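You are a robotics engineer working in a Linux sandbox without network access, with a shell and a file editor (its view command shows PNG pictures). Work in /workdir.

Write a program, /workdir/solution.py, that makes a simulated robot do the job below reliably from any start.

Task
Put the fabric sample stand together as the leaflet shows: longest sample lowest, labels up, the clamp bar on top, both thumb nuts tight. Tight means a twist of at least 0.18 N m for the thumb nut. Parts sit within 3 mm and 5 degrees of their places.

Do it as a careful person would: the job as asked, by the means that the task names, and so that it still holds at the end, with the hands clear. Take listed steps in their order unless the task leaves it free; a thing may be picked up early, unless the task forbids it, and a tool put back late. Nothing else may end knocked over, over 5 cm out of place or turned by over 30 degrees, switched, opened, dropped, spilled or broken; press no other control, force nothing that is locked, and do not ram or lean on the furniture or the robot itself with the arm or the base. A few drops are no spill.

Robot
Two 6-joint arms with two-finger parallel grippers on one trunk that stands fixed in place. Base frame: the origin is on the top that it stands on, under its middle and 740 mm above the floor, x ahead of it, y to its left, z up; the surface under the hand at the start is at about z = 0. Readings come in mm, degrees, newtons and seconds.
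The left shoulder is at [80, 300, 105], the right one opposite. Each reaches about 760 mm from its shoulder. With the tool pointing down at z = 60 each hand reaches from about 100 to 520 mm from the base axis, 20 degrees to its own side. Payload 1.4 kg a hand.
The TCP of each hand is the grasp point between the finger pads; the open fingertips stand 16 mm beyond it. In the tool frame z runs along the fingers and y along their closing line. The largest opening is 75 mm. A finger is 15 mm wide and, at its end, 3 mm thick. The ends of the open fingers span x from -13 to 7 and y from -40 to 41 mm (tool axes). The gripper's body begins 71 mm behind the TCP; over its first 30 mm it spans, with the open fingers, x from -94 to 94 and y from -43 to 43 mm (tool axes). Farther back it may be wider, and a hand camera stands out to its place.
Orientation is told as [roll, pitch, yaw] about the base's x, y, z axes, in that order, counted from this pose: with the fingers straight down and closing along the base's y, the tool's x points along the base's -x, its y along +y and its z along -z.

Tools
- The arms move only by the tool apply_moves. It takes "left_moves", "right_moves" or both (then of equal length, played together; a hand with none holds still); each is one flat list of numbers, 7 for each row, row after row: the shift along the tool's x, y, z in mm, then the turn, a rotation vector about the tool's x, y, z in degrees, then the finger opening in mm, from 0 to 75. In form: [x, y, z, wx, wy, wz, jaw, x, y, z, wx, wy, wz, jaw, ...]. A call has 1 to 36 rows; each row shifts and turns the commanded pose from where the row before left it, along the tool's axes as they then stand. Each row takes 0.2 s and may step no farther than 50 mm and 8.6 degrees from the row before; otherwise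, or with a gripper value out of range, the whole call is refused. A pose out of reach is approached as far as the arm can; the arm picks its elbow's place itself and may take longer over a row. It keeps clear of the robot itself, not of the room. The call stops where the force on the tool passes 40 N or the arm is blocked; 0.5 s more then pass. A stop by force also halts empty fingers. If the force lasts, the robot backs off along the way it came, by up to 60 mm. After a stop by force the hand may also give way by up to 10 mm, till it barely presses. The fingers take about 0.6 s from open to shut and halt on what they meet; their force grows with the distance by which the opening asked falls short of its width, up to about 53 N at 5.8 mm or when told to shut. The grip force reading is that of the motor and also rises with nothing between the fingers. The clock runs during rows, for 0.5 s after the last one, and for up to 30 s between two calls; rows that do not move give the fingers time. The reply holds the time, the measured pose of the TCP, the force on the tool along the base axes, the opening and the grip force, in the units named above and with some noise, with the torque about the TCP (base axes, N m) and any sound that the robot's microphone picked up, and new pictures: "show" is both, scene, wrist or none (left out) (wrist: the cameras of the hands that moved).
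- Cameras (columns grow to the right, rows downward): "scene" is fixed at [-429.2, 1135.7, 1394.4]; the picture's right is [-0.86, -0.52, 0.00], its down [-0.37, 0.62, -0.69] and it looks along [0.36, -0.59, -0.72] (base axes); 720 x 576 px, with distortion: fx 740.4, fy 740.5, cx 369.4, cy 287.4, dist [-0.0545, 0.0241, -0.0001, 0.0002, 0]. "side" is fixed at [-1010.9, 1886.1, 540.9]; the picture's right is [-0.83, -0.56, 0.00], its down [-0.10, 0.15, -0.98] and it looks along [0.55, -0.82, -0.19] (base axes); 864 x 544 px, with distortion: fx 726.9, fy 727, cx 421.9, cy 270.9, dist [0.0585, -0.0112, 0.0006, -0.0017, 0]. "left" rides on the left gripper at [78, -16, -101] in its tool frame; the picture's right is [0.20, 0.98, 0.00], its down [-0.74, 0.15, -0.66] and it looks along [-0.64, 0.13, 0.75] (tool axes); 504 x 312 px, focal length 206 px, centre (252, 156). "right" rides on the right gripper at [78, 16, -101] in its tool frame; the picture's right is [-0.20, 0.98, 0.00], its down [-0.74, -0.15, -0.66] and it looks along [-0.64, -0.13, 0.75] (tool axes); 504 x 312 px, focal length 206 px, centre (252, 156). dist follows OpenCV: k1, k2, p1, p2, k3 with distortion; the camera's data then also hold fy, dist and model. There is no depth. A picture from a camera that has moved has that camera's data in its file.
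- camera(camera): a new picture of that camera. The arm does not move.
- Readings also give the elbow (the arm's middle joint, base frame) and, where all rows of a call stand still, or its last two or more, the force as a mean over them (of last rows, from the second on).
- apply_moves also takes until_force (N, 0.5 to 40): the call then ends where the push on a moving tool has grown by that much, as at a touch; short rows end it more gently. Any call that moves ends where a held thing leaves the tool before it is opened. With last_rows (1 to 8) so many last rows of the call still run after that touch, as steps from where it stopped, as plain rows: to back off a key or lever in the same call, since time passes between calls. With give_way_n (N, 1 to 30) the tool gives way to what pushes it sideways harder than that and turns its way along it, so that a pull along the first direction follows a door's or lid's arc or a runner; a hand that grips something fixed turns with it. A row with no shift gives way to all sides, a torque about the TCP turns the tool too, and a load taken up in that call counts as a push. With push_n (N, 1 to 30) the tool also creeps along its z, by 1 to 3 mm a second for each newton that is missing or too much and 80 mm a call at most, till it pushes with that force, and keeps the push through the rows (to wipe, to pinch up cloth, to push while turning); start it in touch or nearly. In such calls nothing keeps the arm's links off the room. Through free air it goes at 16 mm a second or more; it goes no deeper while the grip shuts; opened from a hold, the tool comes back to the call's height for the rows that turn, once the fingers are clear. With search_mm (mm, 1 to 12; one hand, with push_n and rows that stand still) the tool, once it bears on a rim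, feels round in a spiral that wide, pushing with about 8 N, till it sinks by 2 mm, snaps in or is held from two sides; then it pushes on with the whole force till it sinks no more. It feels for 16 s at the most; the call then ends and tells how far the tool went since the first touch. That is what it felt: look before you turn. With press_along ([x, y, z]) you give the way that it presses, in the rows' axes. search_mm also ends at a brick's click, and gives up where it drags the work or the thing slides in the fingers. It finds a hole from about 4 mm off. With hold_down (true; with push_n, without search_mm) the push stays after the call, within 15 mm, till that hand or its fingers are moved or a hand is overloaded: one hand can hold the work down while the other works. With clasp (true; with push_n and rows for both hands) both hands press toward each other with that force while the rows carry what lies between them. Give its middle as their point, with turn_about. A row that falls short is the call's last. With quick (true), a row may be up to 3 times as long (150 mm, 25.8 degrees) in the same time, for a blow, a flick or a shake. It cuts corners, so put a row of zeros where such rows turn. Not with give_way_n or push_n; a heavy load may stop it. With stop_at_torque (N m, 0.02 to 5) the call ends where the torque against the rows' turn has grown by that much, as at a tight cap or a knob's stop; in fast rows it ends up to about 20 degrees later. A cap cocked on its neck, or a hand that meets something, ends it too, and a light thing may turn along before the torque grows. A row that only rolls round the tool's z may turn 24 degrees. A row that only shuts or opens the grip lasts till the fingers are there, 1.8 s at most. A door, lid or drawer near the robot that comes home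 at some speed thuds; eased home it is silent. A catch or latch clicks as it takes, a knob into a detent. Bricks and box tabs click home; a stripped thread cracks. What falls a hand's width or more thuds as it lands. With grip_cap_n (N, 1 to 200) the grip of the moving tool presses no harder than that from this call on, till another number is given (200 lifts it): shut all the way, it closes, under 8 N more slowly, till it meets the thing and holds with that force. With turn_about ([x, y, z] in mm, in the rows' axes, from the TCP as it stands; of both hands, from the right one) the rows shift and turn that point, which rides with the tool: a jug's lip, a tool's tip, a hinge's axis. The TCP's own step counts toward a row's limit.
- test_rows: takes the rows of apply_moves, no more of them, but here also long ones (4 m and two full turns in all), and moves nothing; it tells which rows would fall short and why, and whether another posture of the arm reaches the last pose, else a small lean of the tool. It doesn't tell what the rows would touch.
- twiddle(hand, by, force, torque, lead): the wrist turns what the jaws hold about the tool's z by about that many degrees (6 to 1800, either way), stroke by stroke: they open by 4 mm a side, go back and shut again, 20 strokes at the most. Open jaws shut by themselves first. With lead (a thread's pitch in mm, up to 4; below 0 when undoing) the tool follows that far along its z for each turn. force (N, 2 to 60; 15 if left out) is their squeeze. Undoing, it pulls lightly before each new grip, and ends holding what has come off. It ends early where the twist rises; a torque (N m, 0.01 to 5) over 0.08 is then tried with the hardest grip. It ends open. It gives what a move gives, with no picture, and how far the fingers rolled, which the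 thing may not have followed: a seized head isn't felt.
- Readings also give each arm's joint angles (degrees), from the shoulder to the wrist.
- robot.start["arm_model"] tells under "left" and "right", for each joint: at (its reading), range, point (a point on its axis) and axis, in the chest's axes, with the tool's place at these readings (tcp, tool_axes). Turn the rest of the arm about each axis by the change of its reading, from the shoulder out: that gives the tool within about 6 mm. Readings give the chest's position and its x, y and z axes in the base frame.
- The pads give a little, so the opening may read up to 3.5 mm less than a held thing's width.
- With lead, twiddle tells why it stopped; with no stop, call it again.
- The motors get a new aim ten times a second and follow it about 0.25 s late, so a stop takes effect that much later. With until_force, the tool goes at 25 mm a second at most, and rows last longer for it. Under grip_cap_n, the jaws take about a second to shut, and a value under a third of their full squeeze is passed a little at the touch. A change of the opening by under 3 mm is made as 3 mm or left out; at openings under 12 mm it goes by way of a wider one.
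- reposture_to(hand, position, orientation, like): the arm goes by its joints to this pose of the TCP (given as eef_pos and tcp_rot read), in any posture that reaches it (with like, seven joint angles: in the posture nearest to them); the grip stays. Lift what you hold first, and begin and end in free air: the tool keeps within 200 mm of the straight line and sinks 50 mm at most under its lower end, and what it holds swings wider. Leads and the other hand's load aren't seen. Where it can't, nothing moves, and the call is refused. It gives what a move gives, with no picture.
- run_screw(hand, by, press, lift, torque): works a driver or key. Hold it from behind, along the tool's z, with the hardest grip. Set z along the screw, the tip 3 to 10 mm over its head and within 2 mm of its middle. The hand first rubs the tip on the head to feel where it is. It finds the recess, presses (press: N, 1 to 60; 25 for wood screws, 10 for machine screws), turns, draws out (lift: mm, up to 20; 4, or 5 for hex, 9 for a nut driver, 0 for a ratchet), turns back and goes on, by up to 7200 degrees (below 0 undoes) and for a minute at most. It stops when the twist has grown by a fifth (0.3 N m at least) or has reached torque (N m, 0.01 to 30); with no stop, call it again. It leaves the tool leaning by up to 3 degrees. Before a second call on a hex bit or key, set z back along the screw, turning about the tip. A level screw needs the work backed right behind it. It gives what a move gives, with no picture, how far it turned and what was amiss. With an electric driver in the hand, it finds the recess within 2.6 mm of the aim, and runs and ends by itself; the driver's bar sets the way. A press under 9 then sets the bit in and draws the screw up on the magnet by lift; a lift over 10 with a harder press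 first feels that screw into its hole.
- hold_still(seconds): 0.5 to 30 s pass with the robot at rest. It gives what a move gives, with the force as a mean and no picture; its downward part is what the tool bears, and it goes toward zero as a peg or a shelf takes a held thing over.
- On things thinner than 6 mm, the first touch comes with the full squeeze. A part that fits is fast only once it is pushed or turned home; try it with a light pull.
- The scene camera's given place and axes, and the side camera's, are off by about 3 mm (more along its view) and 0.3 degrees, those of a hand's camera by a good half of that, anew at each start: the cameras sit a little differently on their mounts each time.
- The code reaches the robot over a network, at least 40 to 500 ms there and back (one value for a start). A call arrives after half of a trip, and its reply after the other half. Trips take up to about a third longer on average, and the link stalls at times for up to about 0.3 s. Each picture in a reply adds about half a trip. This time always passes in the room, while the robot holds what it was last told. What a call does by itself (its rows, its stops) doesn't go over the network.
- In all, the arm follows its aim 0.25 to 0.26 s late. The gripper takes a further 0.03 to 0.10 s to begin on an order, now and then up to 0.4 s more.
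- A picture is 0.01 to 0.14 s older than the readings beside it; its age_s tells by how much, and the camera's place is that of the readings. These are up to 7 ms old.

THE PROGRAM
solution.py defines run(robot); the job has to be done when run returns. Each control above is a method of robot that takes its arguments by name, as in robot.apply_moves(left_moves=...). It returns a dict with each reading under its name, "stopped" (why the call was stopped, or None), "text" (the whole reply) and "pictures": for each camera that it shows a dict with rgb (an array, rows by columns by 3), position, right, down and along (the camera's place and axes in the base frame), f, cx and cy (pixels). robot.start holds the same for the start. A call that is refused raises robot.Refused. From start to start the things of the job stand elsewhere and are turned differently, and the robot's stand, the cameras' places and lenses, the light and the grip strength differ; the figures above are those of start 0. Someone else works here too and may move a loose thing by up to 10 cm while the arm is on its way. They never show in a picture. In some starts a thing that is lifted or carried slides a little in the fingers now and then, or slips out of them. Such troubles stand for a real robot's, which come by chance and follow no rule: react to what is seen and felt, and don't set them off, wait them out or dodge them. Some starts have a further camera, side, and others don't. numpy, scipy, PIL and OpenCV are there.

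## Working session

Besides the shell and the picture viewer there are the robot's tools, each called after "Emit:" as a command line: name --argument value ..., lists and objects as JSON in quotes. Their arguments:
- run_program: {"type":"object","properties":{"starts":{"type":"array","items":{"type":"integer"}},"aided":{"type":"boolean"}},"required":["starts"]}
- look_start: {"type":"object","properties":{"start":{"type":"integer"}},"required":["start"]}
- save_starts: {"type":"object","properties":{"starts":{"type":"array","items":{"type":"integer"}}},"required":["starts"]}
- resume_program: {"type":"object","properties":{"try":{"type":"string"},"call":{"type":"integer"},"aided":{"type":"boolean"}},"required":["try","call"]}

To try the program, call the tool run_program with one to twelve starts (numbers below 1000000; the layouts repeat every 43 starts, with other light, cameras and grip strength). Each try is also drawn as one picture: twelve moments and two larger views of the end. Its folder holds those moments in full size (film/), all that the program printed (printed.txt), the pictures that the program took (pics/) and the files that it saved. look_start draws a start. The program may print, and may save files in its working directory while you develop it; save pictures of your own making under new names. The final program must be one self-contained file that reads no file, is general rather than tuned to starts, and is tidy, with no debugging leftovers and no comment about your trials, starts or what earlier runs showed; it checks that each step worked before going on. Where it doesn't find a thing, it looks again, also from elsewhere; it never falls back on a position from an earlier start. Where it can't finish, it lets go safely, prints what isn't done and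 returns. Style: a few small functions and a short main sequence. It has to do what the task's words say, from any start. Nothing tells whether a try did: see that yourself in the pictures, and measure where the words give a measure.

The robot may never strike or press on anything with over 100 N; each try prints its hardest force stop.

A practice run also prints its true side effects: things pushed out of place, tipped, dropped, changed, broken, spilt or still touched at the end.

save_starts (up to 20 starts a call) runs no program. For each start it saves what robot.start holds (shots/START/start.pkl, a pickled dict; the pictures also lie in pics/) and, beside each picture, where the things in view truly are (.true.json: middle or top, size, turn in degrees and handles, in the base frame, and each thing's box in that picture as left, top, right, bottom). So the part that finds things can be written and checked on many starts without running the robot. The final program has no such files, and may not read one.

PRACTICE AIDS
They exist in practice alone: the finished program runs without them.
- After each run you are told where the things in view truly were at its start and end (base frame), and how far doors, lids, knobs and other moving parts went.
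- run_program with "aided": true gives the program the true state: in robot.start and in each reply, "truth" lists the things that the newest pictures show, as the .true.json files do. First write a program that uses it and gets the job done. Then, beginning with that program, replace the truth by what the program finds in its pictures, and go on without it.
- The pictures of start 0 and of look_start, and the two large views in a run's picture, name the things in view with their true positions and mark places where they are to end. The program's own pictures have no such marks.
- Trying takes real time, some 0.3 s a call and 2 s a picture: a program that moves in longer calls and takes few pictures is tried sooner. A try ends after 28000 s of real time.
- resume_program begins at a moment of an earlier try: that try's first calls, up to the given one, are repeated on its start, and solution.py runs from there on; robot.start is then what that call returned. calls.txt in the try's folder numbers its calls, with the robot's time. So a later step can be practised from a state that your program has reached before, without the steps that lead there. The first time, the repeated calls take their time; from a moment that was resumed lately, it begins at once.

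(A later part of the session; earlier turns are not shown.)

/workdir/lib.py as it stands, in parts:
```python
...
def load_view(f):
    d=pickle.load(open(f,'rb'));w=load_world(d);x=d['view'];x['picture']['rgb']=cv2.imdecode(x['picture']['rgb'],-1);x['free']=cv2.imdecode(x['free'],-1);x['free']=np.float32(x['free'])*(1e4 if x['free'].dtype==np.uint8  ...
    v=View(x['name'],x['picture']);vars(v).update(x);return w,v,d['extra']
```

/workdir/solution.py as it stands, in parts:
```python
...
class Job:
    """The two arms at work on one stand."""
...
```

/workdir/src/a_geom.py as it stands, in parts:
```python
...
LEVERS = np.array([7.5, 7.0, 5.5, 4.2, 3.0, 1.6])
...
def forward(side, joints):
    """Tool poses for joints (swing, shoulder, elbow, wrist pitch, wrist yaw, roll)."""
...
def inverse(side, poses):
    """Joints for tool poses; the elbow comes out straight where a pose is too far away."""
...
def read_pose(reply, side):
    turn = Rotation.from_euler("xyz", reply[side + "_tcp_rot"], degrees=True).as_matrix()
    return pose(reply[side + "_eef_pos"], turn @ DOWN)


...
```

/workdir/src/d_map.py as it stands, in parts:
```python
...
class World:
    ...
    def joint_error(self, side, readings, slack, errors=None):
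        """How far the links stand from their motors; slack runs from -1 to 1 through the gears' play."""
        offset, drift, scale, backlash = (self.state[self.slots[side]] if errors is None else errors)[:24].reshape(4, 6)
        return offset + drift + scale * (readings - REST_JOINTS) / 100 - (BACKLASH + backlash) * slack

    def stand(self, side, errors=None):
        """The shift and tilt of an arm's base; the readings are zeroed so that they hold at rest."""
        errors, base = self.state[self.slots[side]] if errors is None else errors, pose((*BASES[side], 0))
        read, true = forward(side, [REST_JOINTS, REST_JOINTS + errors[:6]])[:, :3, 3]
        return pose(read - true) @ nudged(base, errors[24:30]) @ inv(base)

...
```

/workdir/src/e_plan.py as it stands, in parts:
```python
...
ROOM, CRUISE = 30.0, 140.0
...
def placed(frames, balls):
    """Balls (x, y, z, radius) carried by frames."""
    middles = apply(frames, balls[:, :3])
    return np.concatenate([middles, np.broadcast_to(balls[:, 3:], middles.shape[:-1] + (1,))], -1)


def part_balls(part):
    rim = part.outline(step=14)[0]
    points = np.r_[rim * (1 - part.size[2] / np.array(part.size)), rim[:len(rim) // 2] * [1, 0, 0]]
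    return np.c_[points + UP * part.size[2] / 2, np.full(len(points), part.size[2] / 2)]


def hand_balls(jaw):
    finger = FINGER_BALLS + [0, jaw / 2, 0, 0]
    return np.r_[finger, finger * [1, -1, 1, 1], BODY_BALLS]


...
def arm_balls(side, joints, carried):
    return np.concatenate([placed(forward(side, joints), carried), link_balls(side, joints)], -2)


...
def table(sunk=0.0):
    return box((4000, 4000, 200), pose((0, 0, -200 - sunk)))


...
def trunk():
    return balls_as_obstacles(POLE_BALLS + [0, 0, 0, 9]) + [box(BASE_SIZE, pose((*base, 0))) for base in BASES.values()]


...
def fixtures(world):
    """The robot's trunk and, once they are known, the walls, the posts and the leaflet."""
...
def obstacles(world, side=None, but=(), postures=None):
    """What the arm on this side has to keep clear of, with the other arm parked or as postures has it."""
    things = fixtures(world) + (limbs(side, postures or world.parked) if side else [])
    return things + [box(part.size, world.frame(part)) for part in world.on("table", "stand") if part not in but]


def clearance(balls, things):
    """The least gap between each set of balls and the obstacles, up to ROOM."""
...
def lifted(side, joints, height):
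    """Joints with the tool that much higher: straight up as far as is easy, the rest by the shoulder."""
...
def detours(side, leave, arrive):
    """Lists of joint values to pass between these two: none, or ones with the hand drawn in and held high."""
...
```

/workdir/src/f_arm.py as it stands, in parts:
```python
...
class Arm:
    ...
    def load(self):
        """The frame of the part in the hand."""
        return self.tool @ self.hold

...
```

View /workdir/v/m.png

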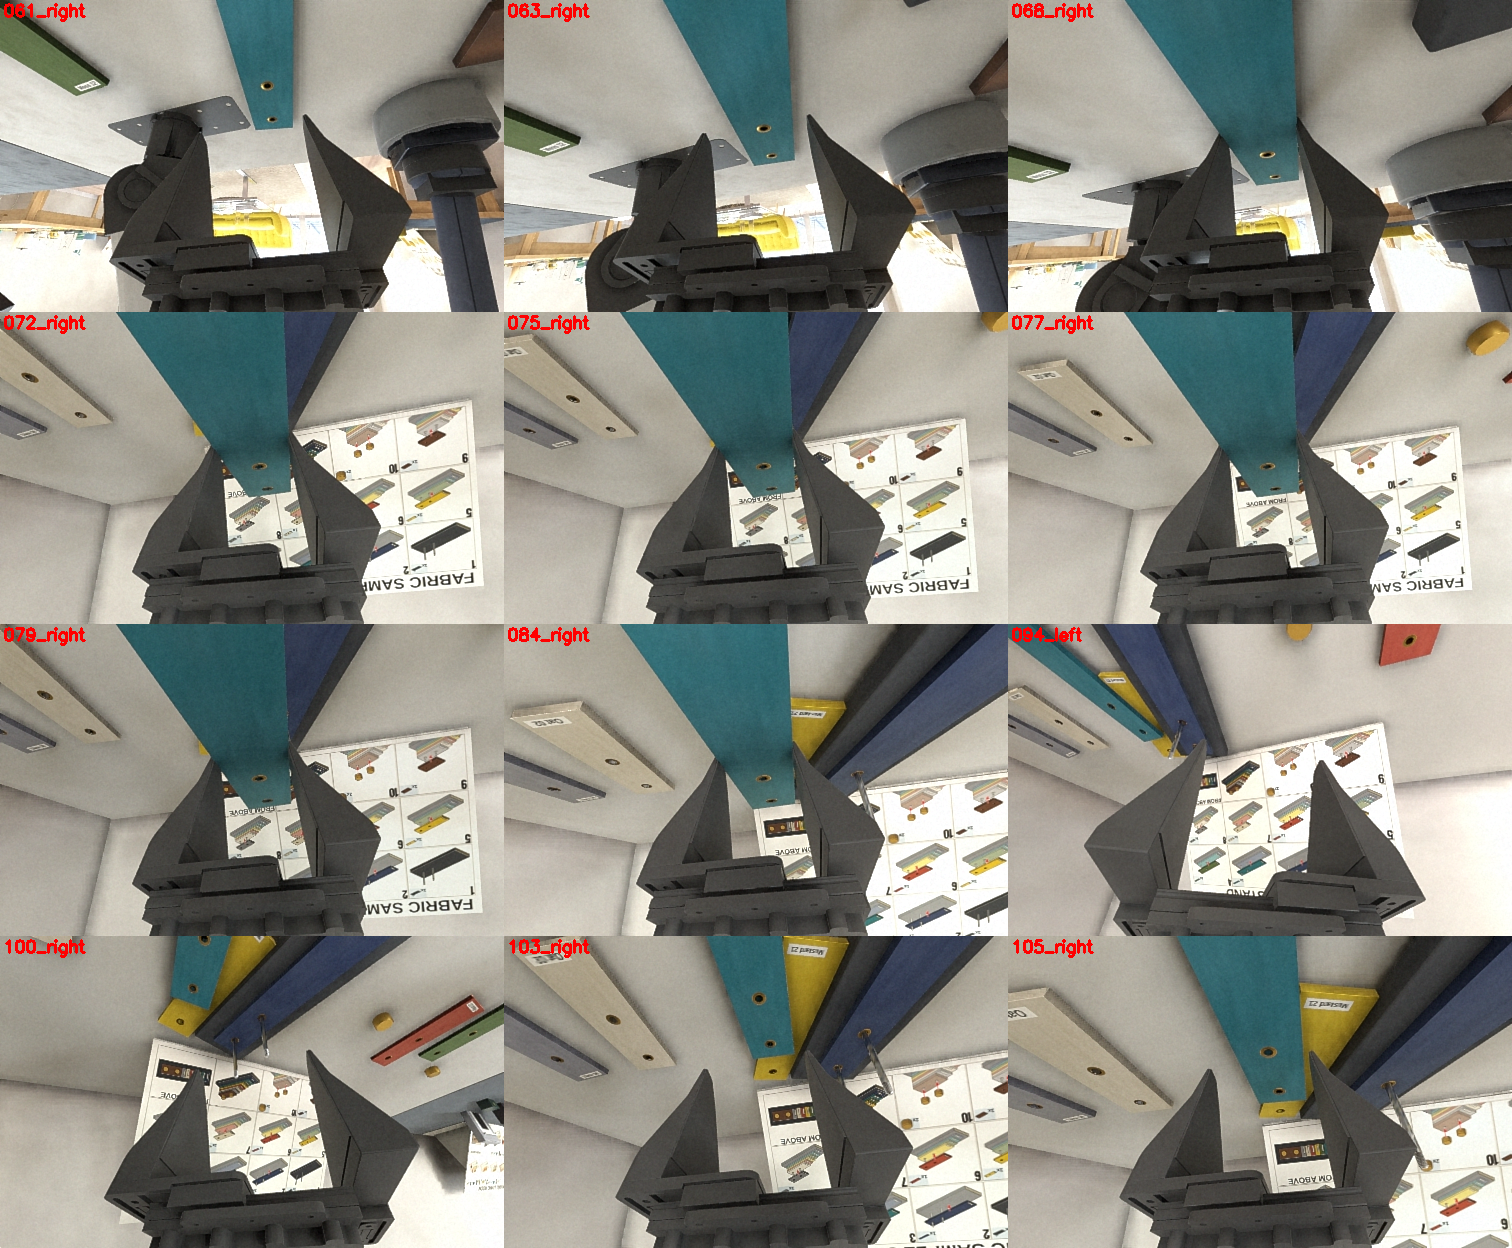

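```bash
cd /workdir; cat build.py; cat x/dev.py; ls x t; cat t/rt.py; cat t/s.sh
```

```text
import sys,glob
# build.py [extra files...]: joins src/[a-z]_*.py (+ extras) into solution.py
fs=sorted(glob.glob('/workdir/src/[a-y]_*.py'))+sys.argv[1:]
txt='\n\n'.join(open(f).read().rstrip('\n')+'\n' for f in fs)
open('/workdir/solution.py','w').write(txt)
# development hooks: logging around the skills
import sys;sys.path.insert(0,'/workdir')
import lib,pickle,time,traceback
from devlog import Logged
np.set_printoptions(precision=1,suppress=True,linewidth=200)
R=None;T0=time.time();JOB=[]
def true_of(part):
    for e in R.log[::-1][:3]:
        if 'truth' in e['reply']:
            return [(t['centre'],t['yaw'],t['tilt']) for t in e['reply']['truth'] if t['size'][1]==part.size[0] or part.kind=='nut' and 'nut' in t['name']]
    return ''
def hook(name,after=None,before=None,owner=None):
    f=getattr(owner,name) if owner else globals()[name]
    def g(*a,**k):
        if before: before(*a,**k)
        r=f(*a,**k)
        if after: after(r,*a,**k)
        return r
    setattr(owner,name,g) if owner else globals().__setitem__(name,g)
def xyz(F): return np.r_[F[:3,3],heading(F[:3,0])]
LAST={}
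def seen(r,w,v):
    it=[(p,w.frame(p)) for p in w.on('table','stand')]+([LAST.pop('held')] if 'held' in LAST else [])
    cv2.imwrite(f'd{R.n:04d}.jpg',lib.draw(v,it,1 if v.name=='scene' else 2,True)[...,::-1])
    t=twist_between(LAST['cam'],v.camera)
    R.say('  obs',v.name,f'dcam {norm(t[:3]):.1f} {norm(t[3:]):.1f}',' '.join(p.name[:4]+('' if p in r else '?') for p in w.parts if p in r or p in w.in_view(v)),'| lost',' '.join(p.name[:4] for p in w.on('lost')))
hook('observe',seen,lambda w,v:(LAST.update(cam=v.camera),lib.dump_view(w,v,f'o{R.n:04d}.pkl')))
_fit=fit_frame
def fit_frame(*a,**k):
    LAST['fit']=r=_fit(*a,**k);return r
def held(r,v,p,h,sp):
    F=LAST['fit'];LAST['held']=(p,F)
    R.say('  held' if r is not None else '  HELD-BAD','d',(np.kron(np.eye(2),fingertips(v.tool)[:3,:3].T)@twist_between(h,F)),np.round(support(v,p,F,[]),2),'holes',len(match_holes(v,p,F,[])),'tip',apply(inv(F)@v.tool,[[0,0,16]])[0],'load',xyz(F),true_of(p))
    if r is None: cv2.imwrite(f'd{R.n:04d}.jpg',lib.draw(v,[LAST.pop('held')],2,True)[...,::-1])
hook('held_frame',held,lambda v,p,h,sp:lib.dump_view(JOB[0].world,v,f'h{R.n:04d}.pkl',part=JOB[0].world.parts.index(p),expected=h))
hook('place',None,lambda w,p,F,where='table',spread=15.:spread==60 and p.where!='lost' and R.say('  REPLACE',p.name,twist_between(w.frame(p),F)),owner=World)
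hook('plan_for',lambda r,w,p:R.say(f'PLAN t={time.time()-T0:.0f}',p.name,xyz(w.frame(p)),r and (r.action,r.side,round(float(r.cost),1),xyz(r.grasp@inv(TIP)),round(np.degrees(np.arccos(-r.grasp[2,2]))),xyz(r.target))))
hook('tap',lambda r,a,top,aim:R.say('  tap',np.array(aim),r,'hov z',round(LAST['hz'],1),'rot',twist_between(top,a.load)[3:],'F',a.sensed('ft_force')))
hook('thread',lambda r,a,top,*k:R.say(' threaded',a.side,a.part.name,r if r is None else (r-top)[:3,3],'q',a.joints,'load',xyz(a.load),true_of(a.part)))
hook('approach',lambda r,a,p,g:R.say(' over',twist_between(r,a.tool),xyz(a.world.frame(p)),true_of(p)))
hook('grip',lambda r,a,j,**k:j or R.say('  grip',a.sensed('width'),a.sensed('finger_force'),'tip',apply(a.tool,[[0,0,16]])[0],'F',a.sensed('ft_force'),'M',a.sensed('moment')),lambda a,j,**k:j and R.say('  open M',a.sensed('moment'),a.sensed('ft_force'),a.sensed('width')),owner=Arm)
hook('let_go',None,lambda a,F,*k:R.say(' let go',xyz(a.load),xyz(F),true_of(a.part)))
hook('find_leaflet',lambda r,w,v:R.say('LEAFLET',r is not None and xyz(r),'foot',xyz(w.bench)))
hook('dip',None,lambda a,d:LAST.update(hz=d-11),owner=Arm)
hook('__init__',lambda r,j,rb:JOB.append(j),owner=Job)
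LIMIT=2700
def keep(j,*a):
    if time.time()-T0>LIMIT or R.troubles>14: raise RuntimeError('dev limit')
    w=j.world;pickle.dump(dict(n=R.n,world={k:v for k,v in vars(w).items() if k not in('parts','foot')},parts=[vars(p) for p in w.parts],arm=j.arm and j.arm.side,
      arms={s:{**{k:v for k,v in vars(a).items() if k not in('robot','world','part','reply')},'part':a.part and w.parts.index(a.part)} for s,a in j.arms.items()}),open(f'ck{R.n:04d}.pkl','wb'))
hook('attempt',None,keep,owner=Job)
_init=Trouble.__init__
def _t(s,*a): _init(s,*a);R.troubles+=1;R.say('TROUBLE',*a)
Trouble.__init__=_t
def restore(j,f):
    d=pickle.load(open(f,'rb'));w=j.world;vars(w).update(d['world'])
    for p,v in zip(w.parts,d['parts']): vars(p).update({k:x for k,x in v.items() if k not in('size','colour')})
    for s,v in d['arms'].items(): vars(j.arms[s]).update(v);j.arms[s].part=v['part'] and w.parts[v['part']]
    j.arm=d['arm'] and j.arms[d['arm']];R.n=d['n']
main=run
def run(robot):
    global R
    R=Logged(robot);R.troubles=0
    try: main(R)
    except Exception: R.say(traceback.format_exc());print(traceback.format_exc()[-600:])
    finally:
        R.say(f'END t={time.time()-T0:.0f} clock',R.log[-1]['reply'].get('clock'),[(s,JOB[0].world.state[JOB[0].world.slots[s]][:6]) for s in BASES]);R.dump()
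hook('attitude',lambda r,v,m:R.say('  ATTITUDE',len(v),r and (r[0],(r[1]*10).round()),true_of(JOB[0].world.parts[-1])))
t:
ag.py
att.py
att2.py
att3.py
att4.py
attset.pkl
attset.py
ba.py
ba2.py
base.py
base2.py
base3.py
base4.py
body.py
c.py
calls.py
cam.py
cam2.py
cam3.py
cam4.py
catch.py
col.py
cover.py
cover2.py
creep.py
crop.py
d5.py
d6.py
det.py
det2.py
det3.py
det4.py
drag.py
drops.py
ed.py
ekf.py
err.pkl
err.py
err2.py
fall.py
fallset.pkl
fallset.py
fd.py
fr.py
fr2.py
fs.py
fs2.py
h.py
hb.py
hh.py
hold.py
hold2.py
hole.py
hole2.py
hole3.py
keep.py
kp.py
lf.py
lf2.py
look.py
lostfoot.py
low.py
lowexp.py
mont.py
moved.py
n37.py
n37b.py
nut.py
nutcrop.py
path.py
pl.py
plan.py
pole.py
q.py
q1.py
q2.py
r264.py
rect.py
rect2.py
rt.py
s.sh
safe.py
slips.py
slips2.py
stat.py
stick.py
stiff.py
sv.py
sv2.py
sv3.py
taps.py
top.py
topag.py
turnpl.py
why.py

x:
a0.py
a1.py
common.py
dev.py
e1.py
e10.py
e2.py
e3.py
e4.py
e5.py
e6.py
e7.py
e8.py
e9.py
exp_drop.py
exp_lower.py
nuts.py
probe.py
s1.py
import sys;sys.path.insert(0,'/workdir')
from lib import *
def ck(d,n): return load_world(pickle.load(open(f'/workdir/runs/{d}/ck{n:04d}.pkl','rb')))
if __name__=='__main__':
  w=ck('034_start381',341);n=w.parts[9];pl=plan_for(w,n)
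  st=np.array([-24,0,128,78,-6,5.]);goal=lifted('left',inverse('left',pl.target),40)
  w.postures['right']=w.parked['right'];n.where='hand'
  car=np.r_[hand_balls(26),placed(inv(pl.grasp),part_balls(n))]
  th=obstacles(w,'left',postures=w.postures)+[table()]
  lv=lifted('left',st,CRUISE-forward('left',st)[2,3]);print(lv,goal)
  for a,b in((st,lv),(st,goal),(st,inverse('left',tool_pose((260,300,160),0,12))*[0,1,1,1,1,0]+st*[1,0,0,0,0,1])):
    J=np.linspace(a,b,12);B=arm_balls('left',J,car);G=np.array([clearance(B,[t]) for t in th]);print(G.min(0).round(),G.argmin(0))
  print(len(trunk()),len(fixtures(w)))
#!/bin/bash
# s.sh RUN_startS from to [width]
awk -v a=$2 -v b=$3 '{n=substr($1,2,length($1)-2)+0} n>=a&&n<=b' /workdir/runs/$1/dbg.txt | grep -v "open M" | sed 's/  */ /g; s/\[ /[/g; s/\. / /g' | cut -c1-${4:-170}
```

```bash
cd /workdir; cat lib.py
```

```text
import glob,pickle,json,os,time
for _f in sorted(glob.glob('/workdir/src/[a-y]_*.py')): exec(compile(open(_f).read(),_f,'exec'))
np.set_printoptions(precision=2,suppress=True,linewidth=170)
def truth(s):
    T={}
    for f in sorted(glob.glob(f'/workdir/shots/{s%43}/pics/*.true.json')):
        for th in json.load(open(f))['things']: T[(th['name'],tuple(th['centre']))]=th
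    return list(T.values())
def true_frames(world,things):
    out={};nuts=[p for p in world.parts if p.kind=='nut']
    for t in things:
        if t['name']=='thumb nut': p=nuts.pop(0)
        elif t['name'] in('fabric sample','clamp bar','sample stand foot'): p=[p for p in world.parts if p.size[0]==t['size'][1]][0]
        else: continue
        out[p]=planar(*t['centre'][:2],t['yaw']+90)
    return out
def draw(view,items,k=2,mask=False):
    im=cv2.resize(view.picture['rgb'],None,fx=k,fy=k,interpolation=cv2.INTER_CUBIC)
    if mask:
        cs,_=cv2.findContours(cv2.resize(np.uint8(view.free>9e3),None,fx=k,fy=k),cv2.RETR_LIST,cv2.CHAIN_APPROX_NONE);cv2.drawContours(im,cs,-1,(255,0,255))
    for p,F in items:
        P=p.outline()[0]+[0,0,p.size[2]]
        if p.kind=='foot': P=np.r_[P,POSTS]
        elif p.kind!='nut': P=np.r_[P,p.holes]
        else: P=np.r_[P,p.outline()[0]]
        uv,z=view.project(apply(F,P))
        for u in uv[z>20]:
            if abs(u).max()<3000: cv2.circle(im,tuple(np.int32((u*k+(k-1)/2)*16)),int(14),(0,255,0),-1,cv2.LINE_AA,4)
    return im
def sheet(ims,cols,name='/workdir/v/m.png'):
    H=max(i.shape[0] for i in ims);W=max(i.shape[1] for i in ims)
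    ims=[cv2.copyMakeBorder(i,0,H-i.shape[0],0,W-i.shape[1],0) for i in ims]
    while len(ims)%cols: ims.append(ims[0]*0)
    cv2.imwrite(name,np.vstack([np.hstack(ims[i:i+cols]) for i in range(0,len(ims),cols)])[...,::-1])
def true_world(s):
    w=World(pickle.load(open(f'/workdir/shots/{s}/start.pkl','rb')));T=truth(s)
    for p,F in true_frames(w,T).items(): w.place(p,F,spread=1.0)
    l=[t for t in T if 'leaflet' in t['name']]
    w.leaflet=planar(*l[0]['centre'][:2],l[0]['yaw']+90)@pose((-93,0,0)) if l else planar(664,-192,-3)@pose((-93,0,0))
    w.bench=w.frame(w.foot);w.parked={s:parking(w,s) for s in BASES}
    return w
SURVEYS=sorted(glob.glob('/workdir/runs/024_start*'))
def replay(d,w=None):
    """yields (world, name, picture, opening, slack) for each picture of a logged run, keeping world.postures"""
    L=pickle.load(open(d+'/log.pkl','rb'))
    width={s:75. for s in BASES}
    for e in L:
        r=e['reply']
        for s in BASES:
            if s+'_eef_pos' in r: w.postures[s]=inverse(s,read_pose(r,s));width[s]=r[s+'_width']
        if e['name']=='start': yield 'scene',r['pictures']['scene'],0,0
        if e['name']=='camera':
            n=e['kw']['camera'];yield n,r['pictures'][n],width.get(n,0),e.get('slack',0)
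def world_for(d,true=True):
    s=int(d.split('start')[-1]);w=World(pickle.load(open(d+'/log.pkl','rb'))[0]['reply']);tw=true_world(s%43)
    if true:
        for p,q in zip(w.parts,tw.parts): w.place(p,tw.frame(q),spread=1.0)
        w.bench,w.leaflet=tw.bench,tw.leaflet
    return w,tw
def dump_world(w): return dict(world={k:v for k,v in vars(w).items() if k not in('parts','foot')},parts=[dict(vars(p)) for p in w.parts])
def load_world(d):
    w=World(pickle.load(open('/workdir/shots/0/start.pkl','rb')));vars(w).update(d['world'])
    for p,v in zip(w.parts,d['parts']): vars(p).update({k:x for k,x in v.items() if k not in('size','colour')})
    return w
def dump_view(w,v,f,**extra):
    pic={**v.picture,'rgb':cv2.imencode('.png',v.picture['rgb'])[1]}
    pickle.dump(dict(dump_world(w),view={**{k:x for k,x in vars(v).items() if k not in('image','picture','free')},'picture':pic,'free':cv2.imencode('.png',np.uint16(np.clip(v.free,0,1e4)))[1]},extra=extra),open(f,'wb'))
def load_view(f):
    d=pickle.load(open(f,'rb'));w=load_world(d);x=d['view'];x['picture']['rgb']=cv2.imdecode(x['picture']['rgb'],-1);x['free']=cv2.imdecode(x['free'],-1);x['free']=np.float32(x['free'])*(1e4 if x['free'].dtype==np.uint8 else 1)
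    v=View(x['name'],x['picture']);vars(v).update(x);return w,v,d['extra']
```

```bash
cd /workdir
cp solution.py /workdir/src_bak_1710/../solution_clean_1710.txt
cat > x/exp_stop.py <<'E'
_assemble=Job.assemble
def _a(j,part):
    if 'green' in part.name: raise RuntimeError('dev stop')
    return _assemble(j,part)
Job.assemble=_a
LIMIT=260
E
python3 build.py x/dev.py x/exp_stop.py; cat devlog.py; cat t/path.py t/calls.py
```

```text
import pickle,time,sys
import numpy as np
class Logged:
    """wraps the robot, keeps every call and reply"""
    def __init__(s,robot,first=0):
        s._r=robot;s.start=robot.start;s.Refused=robot.Refused;s.log=[dict(name='start',kw={},reply=dict(robot.start))];s.n=first
        s.f=open('dbg.txt','w')
    def say(s,*a):
        print(f'[{s.n}]',*a,file=s.f,flush=True)
    def __getattr__(s,name):
        fn=getattr(s._r,name)
        def call(**kw):
            t=time.time();r=fn(**kw);s.n+=1
            s.log.append(dict(name=name,kw=kw,reply={**r,'pictures':{k:{a:b for a,b in v.items() if a!='rgb'} for k,v in r.get('pictures',{}).items()}},n=s.n,dt=time.time()-t))
            if r.get('stopped') or 'out of reach' in r['text']: s.say('STOP',r['stopped'],' '.join(l for l in r['text'].split('\n') if not l.startswith(('left_','right_','chest','clock')))[:300])
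            return r
        return call
    def dump(s): pickle.dump(s.log,open('log.pkl','wb'))
import sys;sys.path.insert(0,'/workdir')
from lib import *
# path.py RUN_startS call [every]: commanded poses of a call
np.set_printoptions(precision=0)
L=pickle.load(open(f'runs/{sys.argv[1]}/log.pkl','rb'));n=int(sys.argv[2]);ev=int(sys.argv[3]) if sys.argv[3:] else 1
e=[e for e in L if e.get('n')==n][0];side='left' if 'left_moves' in e['kw'] else 'right'
T=read_pose([x for x in L if x.get('n',0)<n and side+'_eef_pos' in x['reply']][-1]['reply'],side)
for i,r in enumerate(np.reshape(e['kw'][side+'_moves'],(-1,7))):
    T=T@pose(r[:3],rot(r[3:6]))
    if i%ev==0: print(i+1,T[:3,3],inverse(side,T),r[6])
T=read_pose(e['reply'],side);print('end',T[:3,3],inverse(side,T),e['reply'][side+'_ft_force'],e['reply'][side+'_width']);print(' '.join(l for l in e['reply']['text'].split('\n') if not l.startswith(('left_','right_','chest','clock')))[:400])
import sys;sys.path.insert(0,'/workdir')
from lib import *
# calls.py RUN_startS a b : for each call, command end and readings (tip)
np.set_printoptions(precision=1)
L=pickle.load(open(f'runs/{sys.argv[1]}/log.pkl','rb'));a,b=map(int,sys.argv[2:4]);C={}
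for e in L:
    r=e['reply'];n=e.get('n',0)
    for side in BASES:
        if e['name']=='start' or e['name']=='reposture_to' and e['kw']['hand']==side: C[side]=read_pose(r,side)
        if side+'_moves' in e.get('kw',{}) and e['name']=='apply_moves':
            rows=np.reshape(e['kw'][side+'_moves'],(-1,7))
            for w in rows: C[side]=C[side]@pose(w[:3],rot(w[3:6]))
            T=read_pose(r,side)
            if a<=n<=b: print(n,side[0],len(rows),'cmd',apply(C[side],[[0,0,16]])[0],'tip',apply(T,[[0,0,16]])[0],'q',inverse(side,T),'dq',inverse(side,C[side])-inverse(side,T),'F',r[side+'_ft_force'],r[side+'_width'],'STOP' if r['stopped'] else 'SHORT' if 'out of reach' in r['text'] else '')
            if r['stopped'] or 'out of reach' in r['text']: C[side]=T
```

Emit:
run_program --starts '[477]' --aided true

```text
start 477: the program ran to its end; ended at 257 s after 116 calls; force stops 0; side effects: none; picture: runs/037_start477/film.png
truly, at the start (base frame, mm): fabric sample middle [292.0, -218.0, 4.0], turned -89.0 degrees; fabric sample middle [136.0, 149.0, 4.0], turned 79.0 degrees; fabric sample middle [258.0, 335.0, 4.0], turned -90.0 degrees; fabric sample middle [388.0, -83.0, 4.0], turned -97.0 degrees; fabric sample middle [329.0, 253.0, 4.0], turned -95.0 degrees; fabric sample middle [325.0, -292.0, 4.0], turned -95.0 degrees; fabric sample middle [331.0, -396.0, 4.0], turned 93.0 degrees; clamp bar middle [95.0, -54.0, 5.0], turned -1.0 degrees; thumb nut middle [330.0, 145.0, 9.0], turned -65.0 degrees; thumb nut middle [384.0, 406.0, 9.0], turned 31.0 degrees; sample stand foot middle [315.0, 20.0, 49.0], turned -90.0 degrees; sample stand leaflet middle [605.0, 20.0, 133.0], turned -91.0 degrees
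truly, at the end (base frame, mm): fabric sample middle [335.0, -33.0, 24.0], turned -109.0 degrees; fabric sample middle [345.0, -37.0, 32.0], turned -109.0 degrees; fabric sample middle [258.0, 335.0, 4.0], turned -90.0 degrees; fabric sample middle [375.0, -133.0, 4.0], turned -114.0 degrees; fabric sample middle [329.0, 253.0, 4.0], turned -95.0 degrees; fabric sample middle [325.0, -292.0, 4.0], turned -95.0 degrees; fabric sample middle [331.0, -396.0, 4.0], turned 93.0 degrees; clamp bar middle [95.0, -54.0, 5.0], turned -1.0 degrees; thumb nut middle [330.0, 145.0, 9.0], turned -65.0 degrees; thumb nut middle [384.0, 406.0, 9.0], turned 31.0 degrees; sample stand foot middle [337.0, -33.0, 49.0], turned -109.0 degrees; sample stand leaflet middle [605.0, 20.0, 133.0], turned -91.0 degrees; model armchair middle [205.0, 820.0, 26.0], turned -90.0 degrees; model tree middle [290.0, 820.0, 32.0], turned -90.0 degrees; model trunk middle [425.0, 820.0, 16.0], turned -90.0 degrees
the foot isn't where it was
the teal sample has been moved
Traceback (most recent call last):
  File "solution.py", line 1943, in run
    try: main(R)
         ~~~~^^^
  File "solution.py", line 1872, in run
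    job.assemble(part)
    ~~~~~~~~~~~~^^^^^^
  File "solution.py", line 1952, in _a
    if 'green' in part.name: raise RuntimeError('dev stop')
                             ^^^^^^^^^^^^^^^^^^^^^^^^^^^^^^
RuntimeError: dev stop
```

```bash
cd /workdir; bash t/s.sh 037_start477 40 75 190; python3 t/calls.py 037_start477 50 60
```

```text
[41] tap [-0.5 0.5] [-0.4 -0.2 0.8] hov z 5.5 rot [-0.7 0.7 0.1] F [-2.5, -1.4, 1.9]
[43] tap [0.2 1 ] [1 1.6 0.9] hov z 7.5 rot [-0.6 0.7 0.3] F [-1.0, -2.9, 2.2]
[45] tap [-0.5 1 ] [0.1 1.4 0.6] hov z 10.3 rot [-0.9 0.9 0.2] F [-2.4, -2.4, 2.0]
[47] tap [-1.2 0.5] [-1.7 1.3 1.1] hov z 9.7 rot [-1.1 0.7 0.2] F [0.1, -1.1, 4.5]
[49] tap [-0.8 -1.2] [-1.1 -1.6 -8.5] hov z 10.5 rot [-1.8 1.4 0.1] F [-0.5, -0.6, -1.2]
[49] threaded right navy sample [-1.2 -1.4 1 ] q [48.6 35.1 61.9 71.7 -14.8 -46 ] load [311.4 18.9 91.3 0.1] [([313.0, 19.0, 93.0], -90.0, 2)]
[52] let go [312.2 18.5 25.3 0.3] [312.6 20.3 19.8 0 ] [([313.0, 19.0, 27.0], -90.0, 1)]
[54] PLAN t=103 teal sample [137.6 149.2 0 169.5] ('mount', 'right', 1.3, array([6., 0., 0., 180.]), 24, array([7.5, 0 , 27.8, 0 ]))
[56] obs right dcam 6.9 0.5 teal gree clam | lost 
[58] obs right dcam 0.4 0.1 teal gree clam | lost 
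[59] over [1.6 1.6 17.9 0.6 -0 -0.1] [135.2 149 0 169.5] [([136.0, 149.0, 4.0], 79.0, 0)]
[61] grip 48.8 59.8 tip [128.2 148.4 4.1] F [0.3, -1.0, 6.6] M [-0.07, -0.08, 0.0]
[62] held d [0.9 -0.4 -0.8 0.3 -0.1 0.2] [47 1.] holes 2 tip [5.4 0.5 4.8] load [134.1 148.1 -0.8 169.7] [([136.0, 148.0, 4.0], 80.0, 0)]
[65] obs right dcam 0.1 0.1 foot? navy? beig grey | lost 
[67] obs right dcam 0.1 0.0 foot? navy? beig grey | lost 
[69] obs right dcam 0.4 0.0 foot? navy? beig grey seco | lost 
[71] held d [0.2 0.1 0.1 0 -0.3 0.4] [46 1.] holes 2 tip [5.3 0.4 4.7] load [318.9 -85.7 110.6 0.8] [([320.0, -85.0, 114.0], -89.0, 1)]
[71] obs right dcam 0.3 0.1 foot? navy? beig grey | lost 
[71] TROUBLE the foot isn't where it was
[75] obs right dcam 0.5 0.1 yell? beig grey | lost foot
50 r 33 cmd [369.4  23.2  82.7] tip [366.   18.4  82.4] q [ 48.3  31.9  69.3  65.4 -14.8 -45.7] dq [-0.1  0.7 -1.1 -0.3  0.4  0.5] F [-0.8, -0.8, -0.9] 48.8 
51 r 2 cmd [369.4  15.   71.7] tip [367.8  17.2  77.6] q [ 48.3  31.9  70.4  64.2 -15.5 -45.5] dq [-0.1  0.6  0.3 -0.3 -0.6  0.3] F [0.0, 1.0, 1.0] 48.8 
52 r 11 cmd [368.7  14.5  13.5] tip [367.4  17.8  27.5] q [ 48.3  32.4  81.   52.8 -15.5 -45.6] dq [-0.1  1.3  1.1 -1.5 -0.6  0.4] F [-0.1, 0.4, 3.3] 48.8 
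53 r 3 cmd [368.7  14.5  13.5] tip [368.5  18.   24. ] q [ 48.3  32.9  81.   52.4 -15.6 -45.6] dq [-0.1  0.8  1.1 -1.1 -0.5  0.4] F [0.2, -0.3, 0.6] 69.7 
54 r 6 cmd [370.1  13.6 116.9] tip [369.2  15.2 116.9] q [ 48.2  32.6  60.5  73.2 -15.9 -45. ] dq [ 0.   0.9 -1.6  1.4 -0.5  0.2] F [-1.0, -2.6, -1.7] 69.7 
55 r 26 cmd [132.3 157.6  84.3] tip [137.5 156.4  86.2] q [76.2 38.8 57.5 78.6 23.8 94.4] dq [ 0.4  0.6 -0.6  0.5  0.6  0.3] F [-0.4, -1.6, -0.4] 69.7 
57 r 5 cmd [124.  150.8  24.5] tip [130.5 151.2  31.8] q [76.9 44.8 59.4 76.9 24.  92.8] dq [ 0.5  0.9  0.2 -0.2  0.7 -0.6] F [1.0, 0.6, 0.7] 69.7 
59 r 6 cmd [124.4 151.4   8. ] tip [131.8 152.1  19.4] q [76.8 45.  62.  74.  23.9 93.3] dq [ 0.6  1.   1.  -0.8  0.7  0.6] F [-0.5, -0.3, 1.0] 69.7 
60 r 6 cmd [125.3 150.3 -11.1] tip [131.3 150.4   6.6] q [76.8 45.2 64.5 71.7 23.9 93.6] dq [ 0.5  1.5  1.5 -2.   0.6  0.5] F [0.9, 0.1, 7.4] 69.7 
```

```bash
cd /workdir; python3 t/calls.py 037_start477 61 66;  python3 t/path.py 037_start477 64; ls runs/037_start477/*.pkl | head -40
```

```text
61 r 3 cmd [125.3 150.3 -11.1] tip [130.5 148.8   6.4] q [76.8 45.1 64.7 71.9 23.8 93.5] dq [ 0.4  1.6  1.4 -2.2  0.7  0.6] F [0.3, -1.0, 6.6] 48.8 
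63 r 7 cmd [123.2 152.1  56. ] tip [128.8 146.6  37.5] q [76.9 43.5 60.5 77.4 24.  93.8] dq [ 0.6 -1.8 -1.1  0.5  0.6  0.3] F [0.2, 0.2, -1.8] 48.6 
64 r 25 cmd [332.7 -87.8 119.7] tip [336.  -82.7 117.6] q [ 42.2   6.   96.9  58.4 -16.4 -40.1] dq [ 0.1 -1.2  0.9  0.4 -0.8 -0.6] F [0.7, 0.7, 0.2] 48.8 
66 r 4 cmd [299.9 -89.4 117.9] tip [304.1 -86.2 115.4] q [ 45.8   2.3 101.   60.6 -17.5 -43.4] dq [ 0.5 -1.2  0.7  0.5 -0.6 -0.5] F [0.9, 1.0, 0.5] 48.8 
1 [151. 135.  56.] [75. 42. 62. 77. 22. 88.] 0.0
2 [167. 124.  61.] [74. 40. 64. 76. 20. 82.] 0.0
3 [181. 113.  65.] [72. 38. 66. 75. 18. 75.] 0.0
4 [194. 101.  70.] [71. 37. 67. 74. 16. 69.] 0.0
5 [206.  89.  75.] [69. 35. 69. 73. 14. 63.] 0.0
6 [217.  77.  79.] [67. 33. 71. 72. 12. 57.] 0.0
7 [228.  65.  83.] [66. 32. 72. 72. 10. 51.] 0.0
8 [237.  53.  88.] [64. 30. 74. 71.  8. 45.] 0.0
9 [246.  41.  92.] [63. 28. 76. 70.  6. 39.] 0.0
10 [254.  29.  96.] [61. 27. 78. 69.  4. 32.] 0.0
11 [261.  18.  99.] [60. 25. 79. 68.  2. 26.] 0.0
12 [268.   7. 103.] [58. 23. 81. 67.  0. 20.] 0.0
13 [274.  -4. 106.] [57. 21. 83. 67. -2. 14.] 0.0
14 [281. -14. 109.] [55. 20. 84. 66. -4.  8.] 0.0
15 [286. -24. 111.] [53. 18. 86. 65. -6.  2.] 0.0
16 [292. -34. 114.] [52. 16. 88. 64. -8. -4.] 0.0
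17 [298. -44. 116.] [ 50.  15.  90.  63. -10. -11.] 0.0
18 [304. -54. 118.] [ 49.  13.  91.  62. -12. -17.] 0.0
19 [310. -63. 120.] [ 47.  11.  93.  62. -13. -23.] 0.0
20 [315. -73. 122.] [ 46.   9.  95.  61. -15. -29.] 0.0
21 [322. -83. 125.] [ 44.   8.  96.  60. -17. -35.] 0.0
22 [328. -92. 127.] [ 42.   6.  98.  59. -19. -41.] 0.0
23 [328. -92. 127.] [ 42.   6.  98.  59. -19. -41.] 0.0
24 [328. -92. 127.] [ 42.   6.  98.  59. -19. -41.] 0.0
25 [328. -92. 127.] [ 42.   6.  98.  59. -19. -41.] 0.0
end [329. -83. 132.] [ 42.   6.  97.  58. -16. -40.] [0.7, 0.7, 0.2] 48.8
right joints allow a turn about the tool's z of: [70.0, -170.0]
runs/037_start477/ck0016.pkl
runs/037_start477/ck0021.pkl
runs/037_start477/ck0054.pkl
runs/037_start477/ck0079.pkl
runs/037_start477/ck0084.pkl
runs/037_start477/ck0089.pkl
runs/037_start477/ck0095.pkl
runs/037_start477/h0031.pkl
runs/037_start477/h0062.pkl
runs/037_start477/h0071.pkl
runs/037_start477/h0103.pkl
runs/037_start477/log.pkl
runs/037_start477/o0001.pkl
runs/037_start477/o0006.pkl
runs/037_start477/o0009.pkl
runs/037_start477/o0010.pkl
runs/037_start477/o0014.pkl
runs/037_start477/o0015.pkl
runs/037_start477/o0016.pkl
runs/037_start477/o0020.pkl
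runs/037_start477/o0021.pkl
runs/037_start477/o0025.pkl
runs/037_start477/o0027.pkl
runs/037_start477/o0034.pkl
runs/037_start477/o0056.pkl
runs/037_start477/o0058.pkl
runs/037_start477/o0065.pkl
runs/037_start477/o0067.pkl
runs/037_start477/o0069.pkl
runs/037_start477/o0071.pkl
runs/037_start477/o0075.pkl
runs/037_start477/o0083.pkl
runs/037_start477/o0084.pkl
runs/037_start477/o0088.pkl
runs/037_start477/o0089.pkl
runs/037_start477/o0091.pkl
runs/037_start477/o0093.pkl
runs/037_start477/o0097.pkl
runs/037_start477/o0099.pkl
runs/037_start477/o0106.pkl
```

```bash
cd /workdir; export OMP_NUM_THREADS=1 OPENBLAS_NUM_THREADS=1; cat > t/r477.py <<'E'
import sys;sys.path.insert(0,'/workdir')
from lib import *
np.set_printoptions(precision=0)
w,v,x=load_view('runs/037_start477/h0062.pkl');p=w.parts[2];F=x['expected'];p.where='hand'
hold=inv(v.tool)@F
L=pickle.load(open('runs/037_start477/log.pkl','rb'))
def q(n):
    r=inverse('right',read_pose([e for e in L if e.get('n')==n][0]['reply'],'right'));return r+w.joint_error('right',r,0)
start,goal=q(63),q(64);side='right'
carried=np.r_[hand_balls(50),placed(hold,part_balls(p))]
things = obstacles(w, side, postures=w.postures) + [table()]
print(start,goal,len(trunk()),len(fixtures(w)),w.stand(side)[:3,3])
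leaves, arrives = ([lifted(side, end, max(0, CRUISE - forward(side, end)[2, 3])), end] for end in (start, goal))
for leave, arrive in product(leaves, arrives):
    paths= [[goal]] + [[leave, *between, arrive, goal] for between in detours(side, leave, arrive)]
    for path in paths:
        joints = np.concatenate([np.linspace(here, there, int(norm((there - here) * LEVERS) / 20) + 2) for here, there in zip([start, *path], path)])
        B=arm_balls(side, joints, carried);G=np.array([clearance(B,[t]) for t in things]);gap=G.min(0);sq=1-gap/ROOM
        print(len(path),round(gap.min(),1),G.min(1).argmin(),gap[[0,-1]],round((1 + 20 * sq**2 + 200 * sq**5).sum()))
        if len(path)==1: print(gap,G.argmin(0))
    break
E
python3 t/r477.py
```

```text
[77. 44. 61. 77. 25. 94.] [ 42.   6.  97.  58. -15. -40.] 22 28 [-2. -2.  0.]
1 -8.1 20 [-6. 30.] 4453
[-6. -7. -8. -8. -2. 10. 27. 30. 30. 30. 30. 30. 30. 30. 30. 30. 23.  7. -4. -5. -7.  9. 15. 30. 30. 30.] [20 20 20 20 20 20 20  0  0  0  0  0  0  0  0  0 24 24 24 24 24 25 25  0  0  0]
3 -8.2 20 [-6. 30.] 1363
4 -8.2 20 [-6. 30.] 1346
5 -8.2 20 [-6. 30.] 1481
7 -8.2 20 [-6. 30.] 1493
4 -8.2 20 [-6. 30.] 1351
5 -8.2 20 [-6. 30.] 1365
7 -8.2 20 [-6. 30.] 1376
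4 -8.2 20 [-6. 30.] 1343
5 -8.2 20 [-6. 30.] 1345
7 -8.2 20 [-6. 30.] 1356
4 -8.2 20 [-6. 30.] 1340
5 -8.2 20 [-6. 30.] 1352
7 -8.2 20 [-6. 30.] 1363
4 -8.2 20 [-6. 30.] 1336
5 -8.2 20 [-6. 30.] 1354
7 -8.2 20 [-6. 30.] 1368
4 -8.2 20 [-6. 30.] 1333
5 -8.2 20 [-6. 30.] 1345
7 -8.2 20 [-6. 30.] 1356
```

```bash
cd /workdir; cat t/ed.py; cat t/safe.py | head -60; cat t/pl.py
```

```text
def sub(f,a,b):
    f=name(f);s=open(f).read();assert s.count(a)==1,(f,a,s.count(a));open(f,'w').write(s.replace(a,b))
def between(f,a,b,new):
    f=name(f);s=open(f).read();i=s.index(a);j=s.index(b,i) if b else len(s);open(f,'w').write(s[:i]+new+s[j:])
def name(f):
    import glob
    return f if '/' in f else glob.glob(f'/workdir/src/{f}_*.py')[0]
import sys;sys.path.insert(0,'/workdir')
from lib import *
# clearance of the blind first moves against the true obstacles
res={}
for s in range(43):
    tw=true_world(s);st=pickle.load(open(f'/workdir/shots/{s}/start.pkl','rb'));w=World(st)
    for side in BASES:
        q=w.postures[side];th=obstacles(tw,side)
        for k,g in enumerate([PARKED]+[lookout(side,*e) for e in NEAR_LOOKOUTS]):
            path=[q]+route(w,side,q,g,hand_balls(75))
            J=np.concatenate([np.linspace(a,b,20) for a,b in zip(path,path[1:])])
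            res.setdefault((side,k),[]).append((round(float(clearance(arm_balls(side,J,hand_balls(75)),th).min())),s));q=PARKED;w.postures[side]=PARKED
for k,v in res.items(): print(k,sorted(v)[:4])
for e in NEAR_LOOKOUTS+FAR_LOOKOUTS: print(e,lookout('right',*e).round())
import sys;sys.path.insert(0,'/workdir')
from lib import *
for s in map(int,sys.argv[1:]) if sys.argv[1:] else range(43):
    w=true_world(s);out=[];t0=time.time()
    for p in w.parts[1:]:
        o=''
        for k in range(4):
            pl=plan_for(w,p)
            if pl is None: o+='NONE'+str(np.int32(w.state[p.slot][[0,1,5]]).tolist());break
            o+=f'{pl.side[0]}{pl.cost:.1f}'+dict(mount='',lay='>',drag='~',turn='@')[pl.action]
            if pl.action=='mount': break
            w.place(p,pl.target if pl.action!='turn' else pose(fingertips(pl.target)[:3,3]))
        w.place(p,w.frame(w.foot)@seats(w,p)[0],'stand');out.append(p.name[:2]+':'+o)
    print(s,int(w.state[w.foot.slot][1]),' '.join(out),round(time.time()-t0),flush=True)
```

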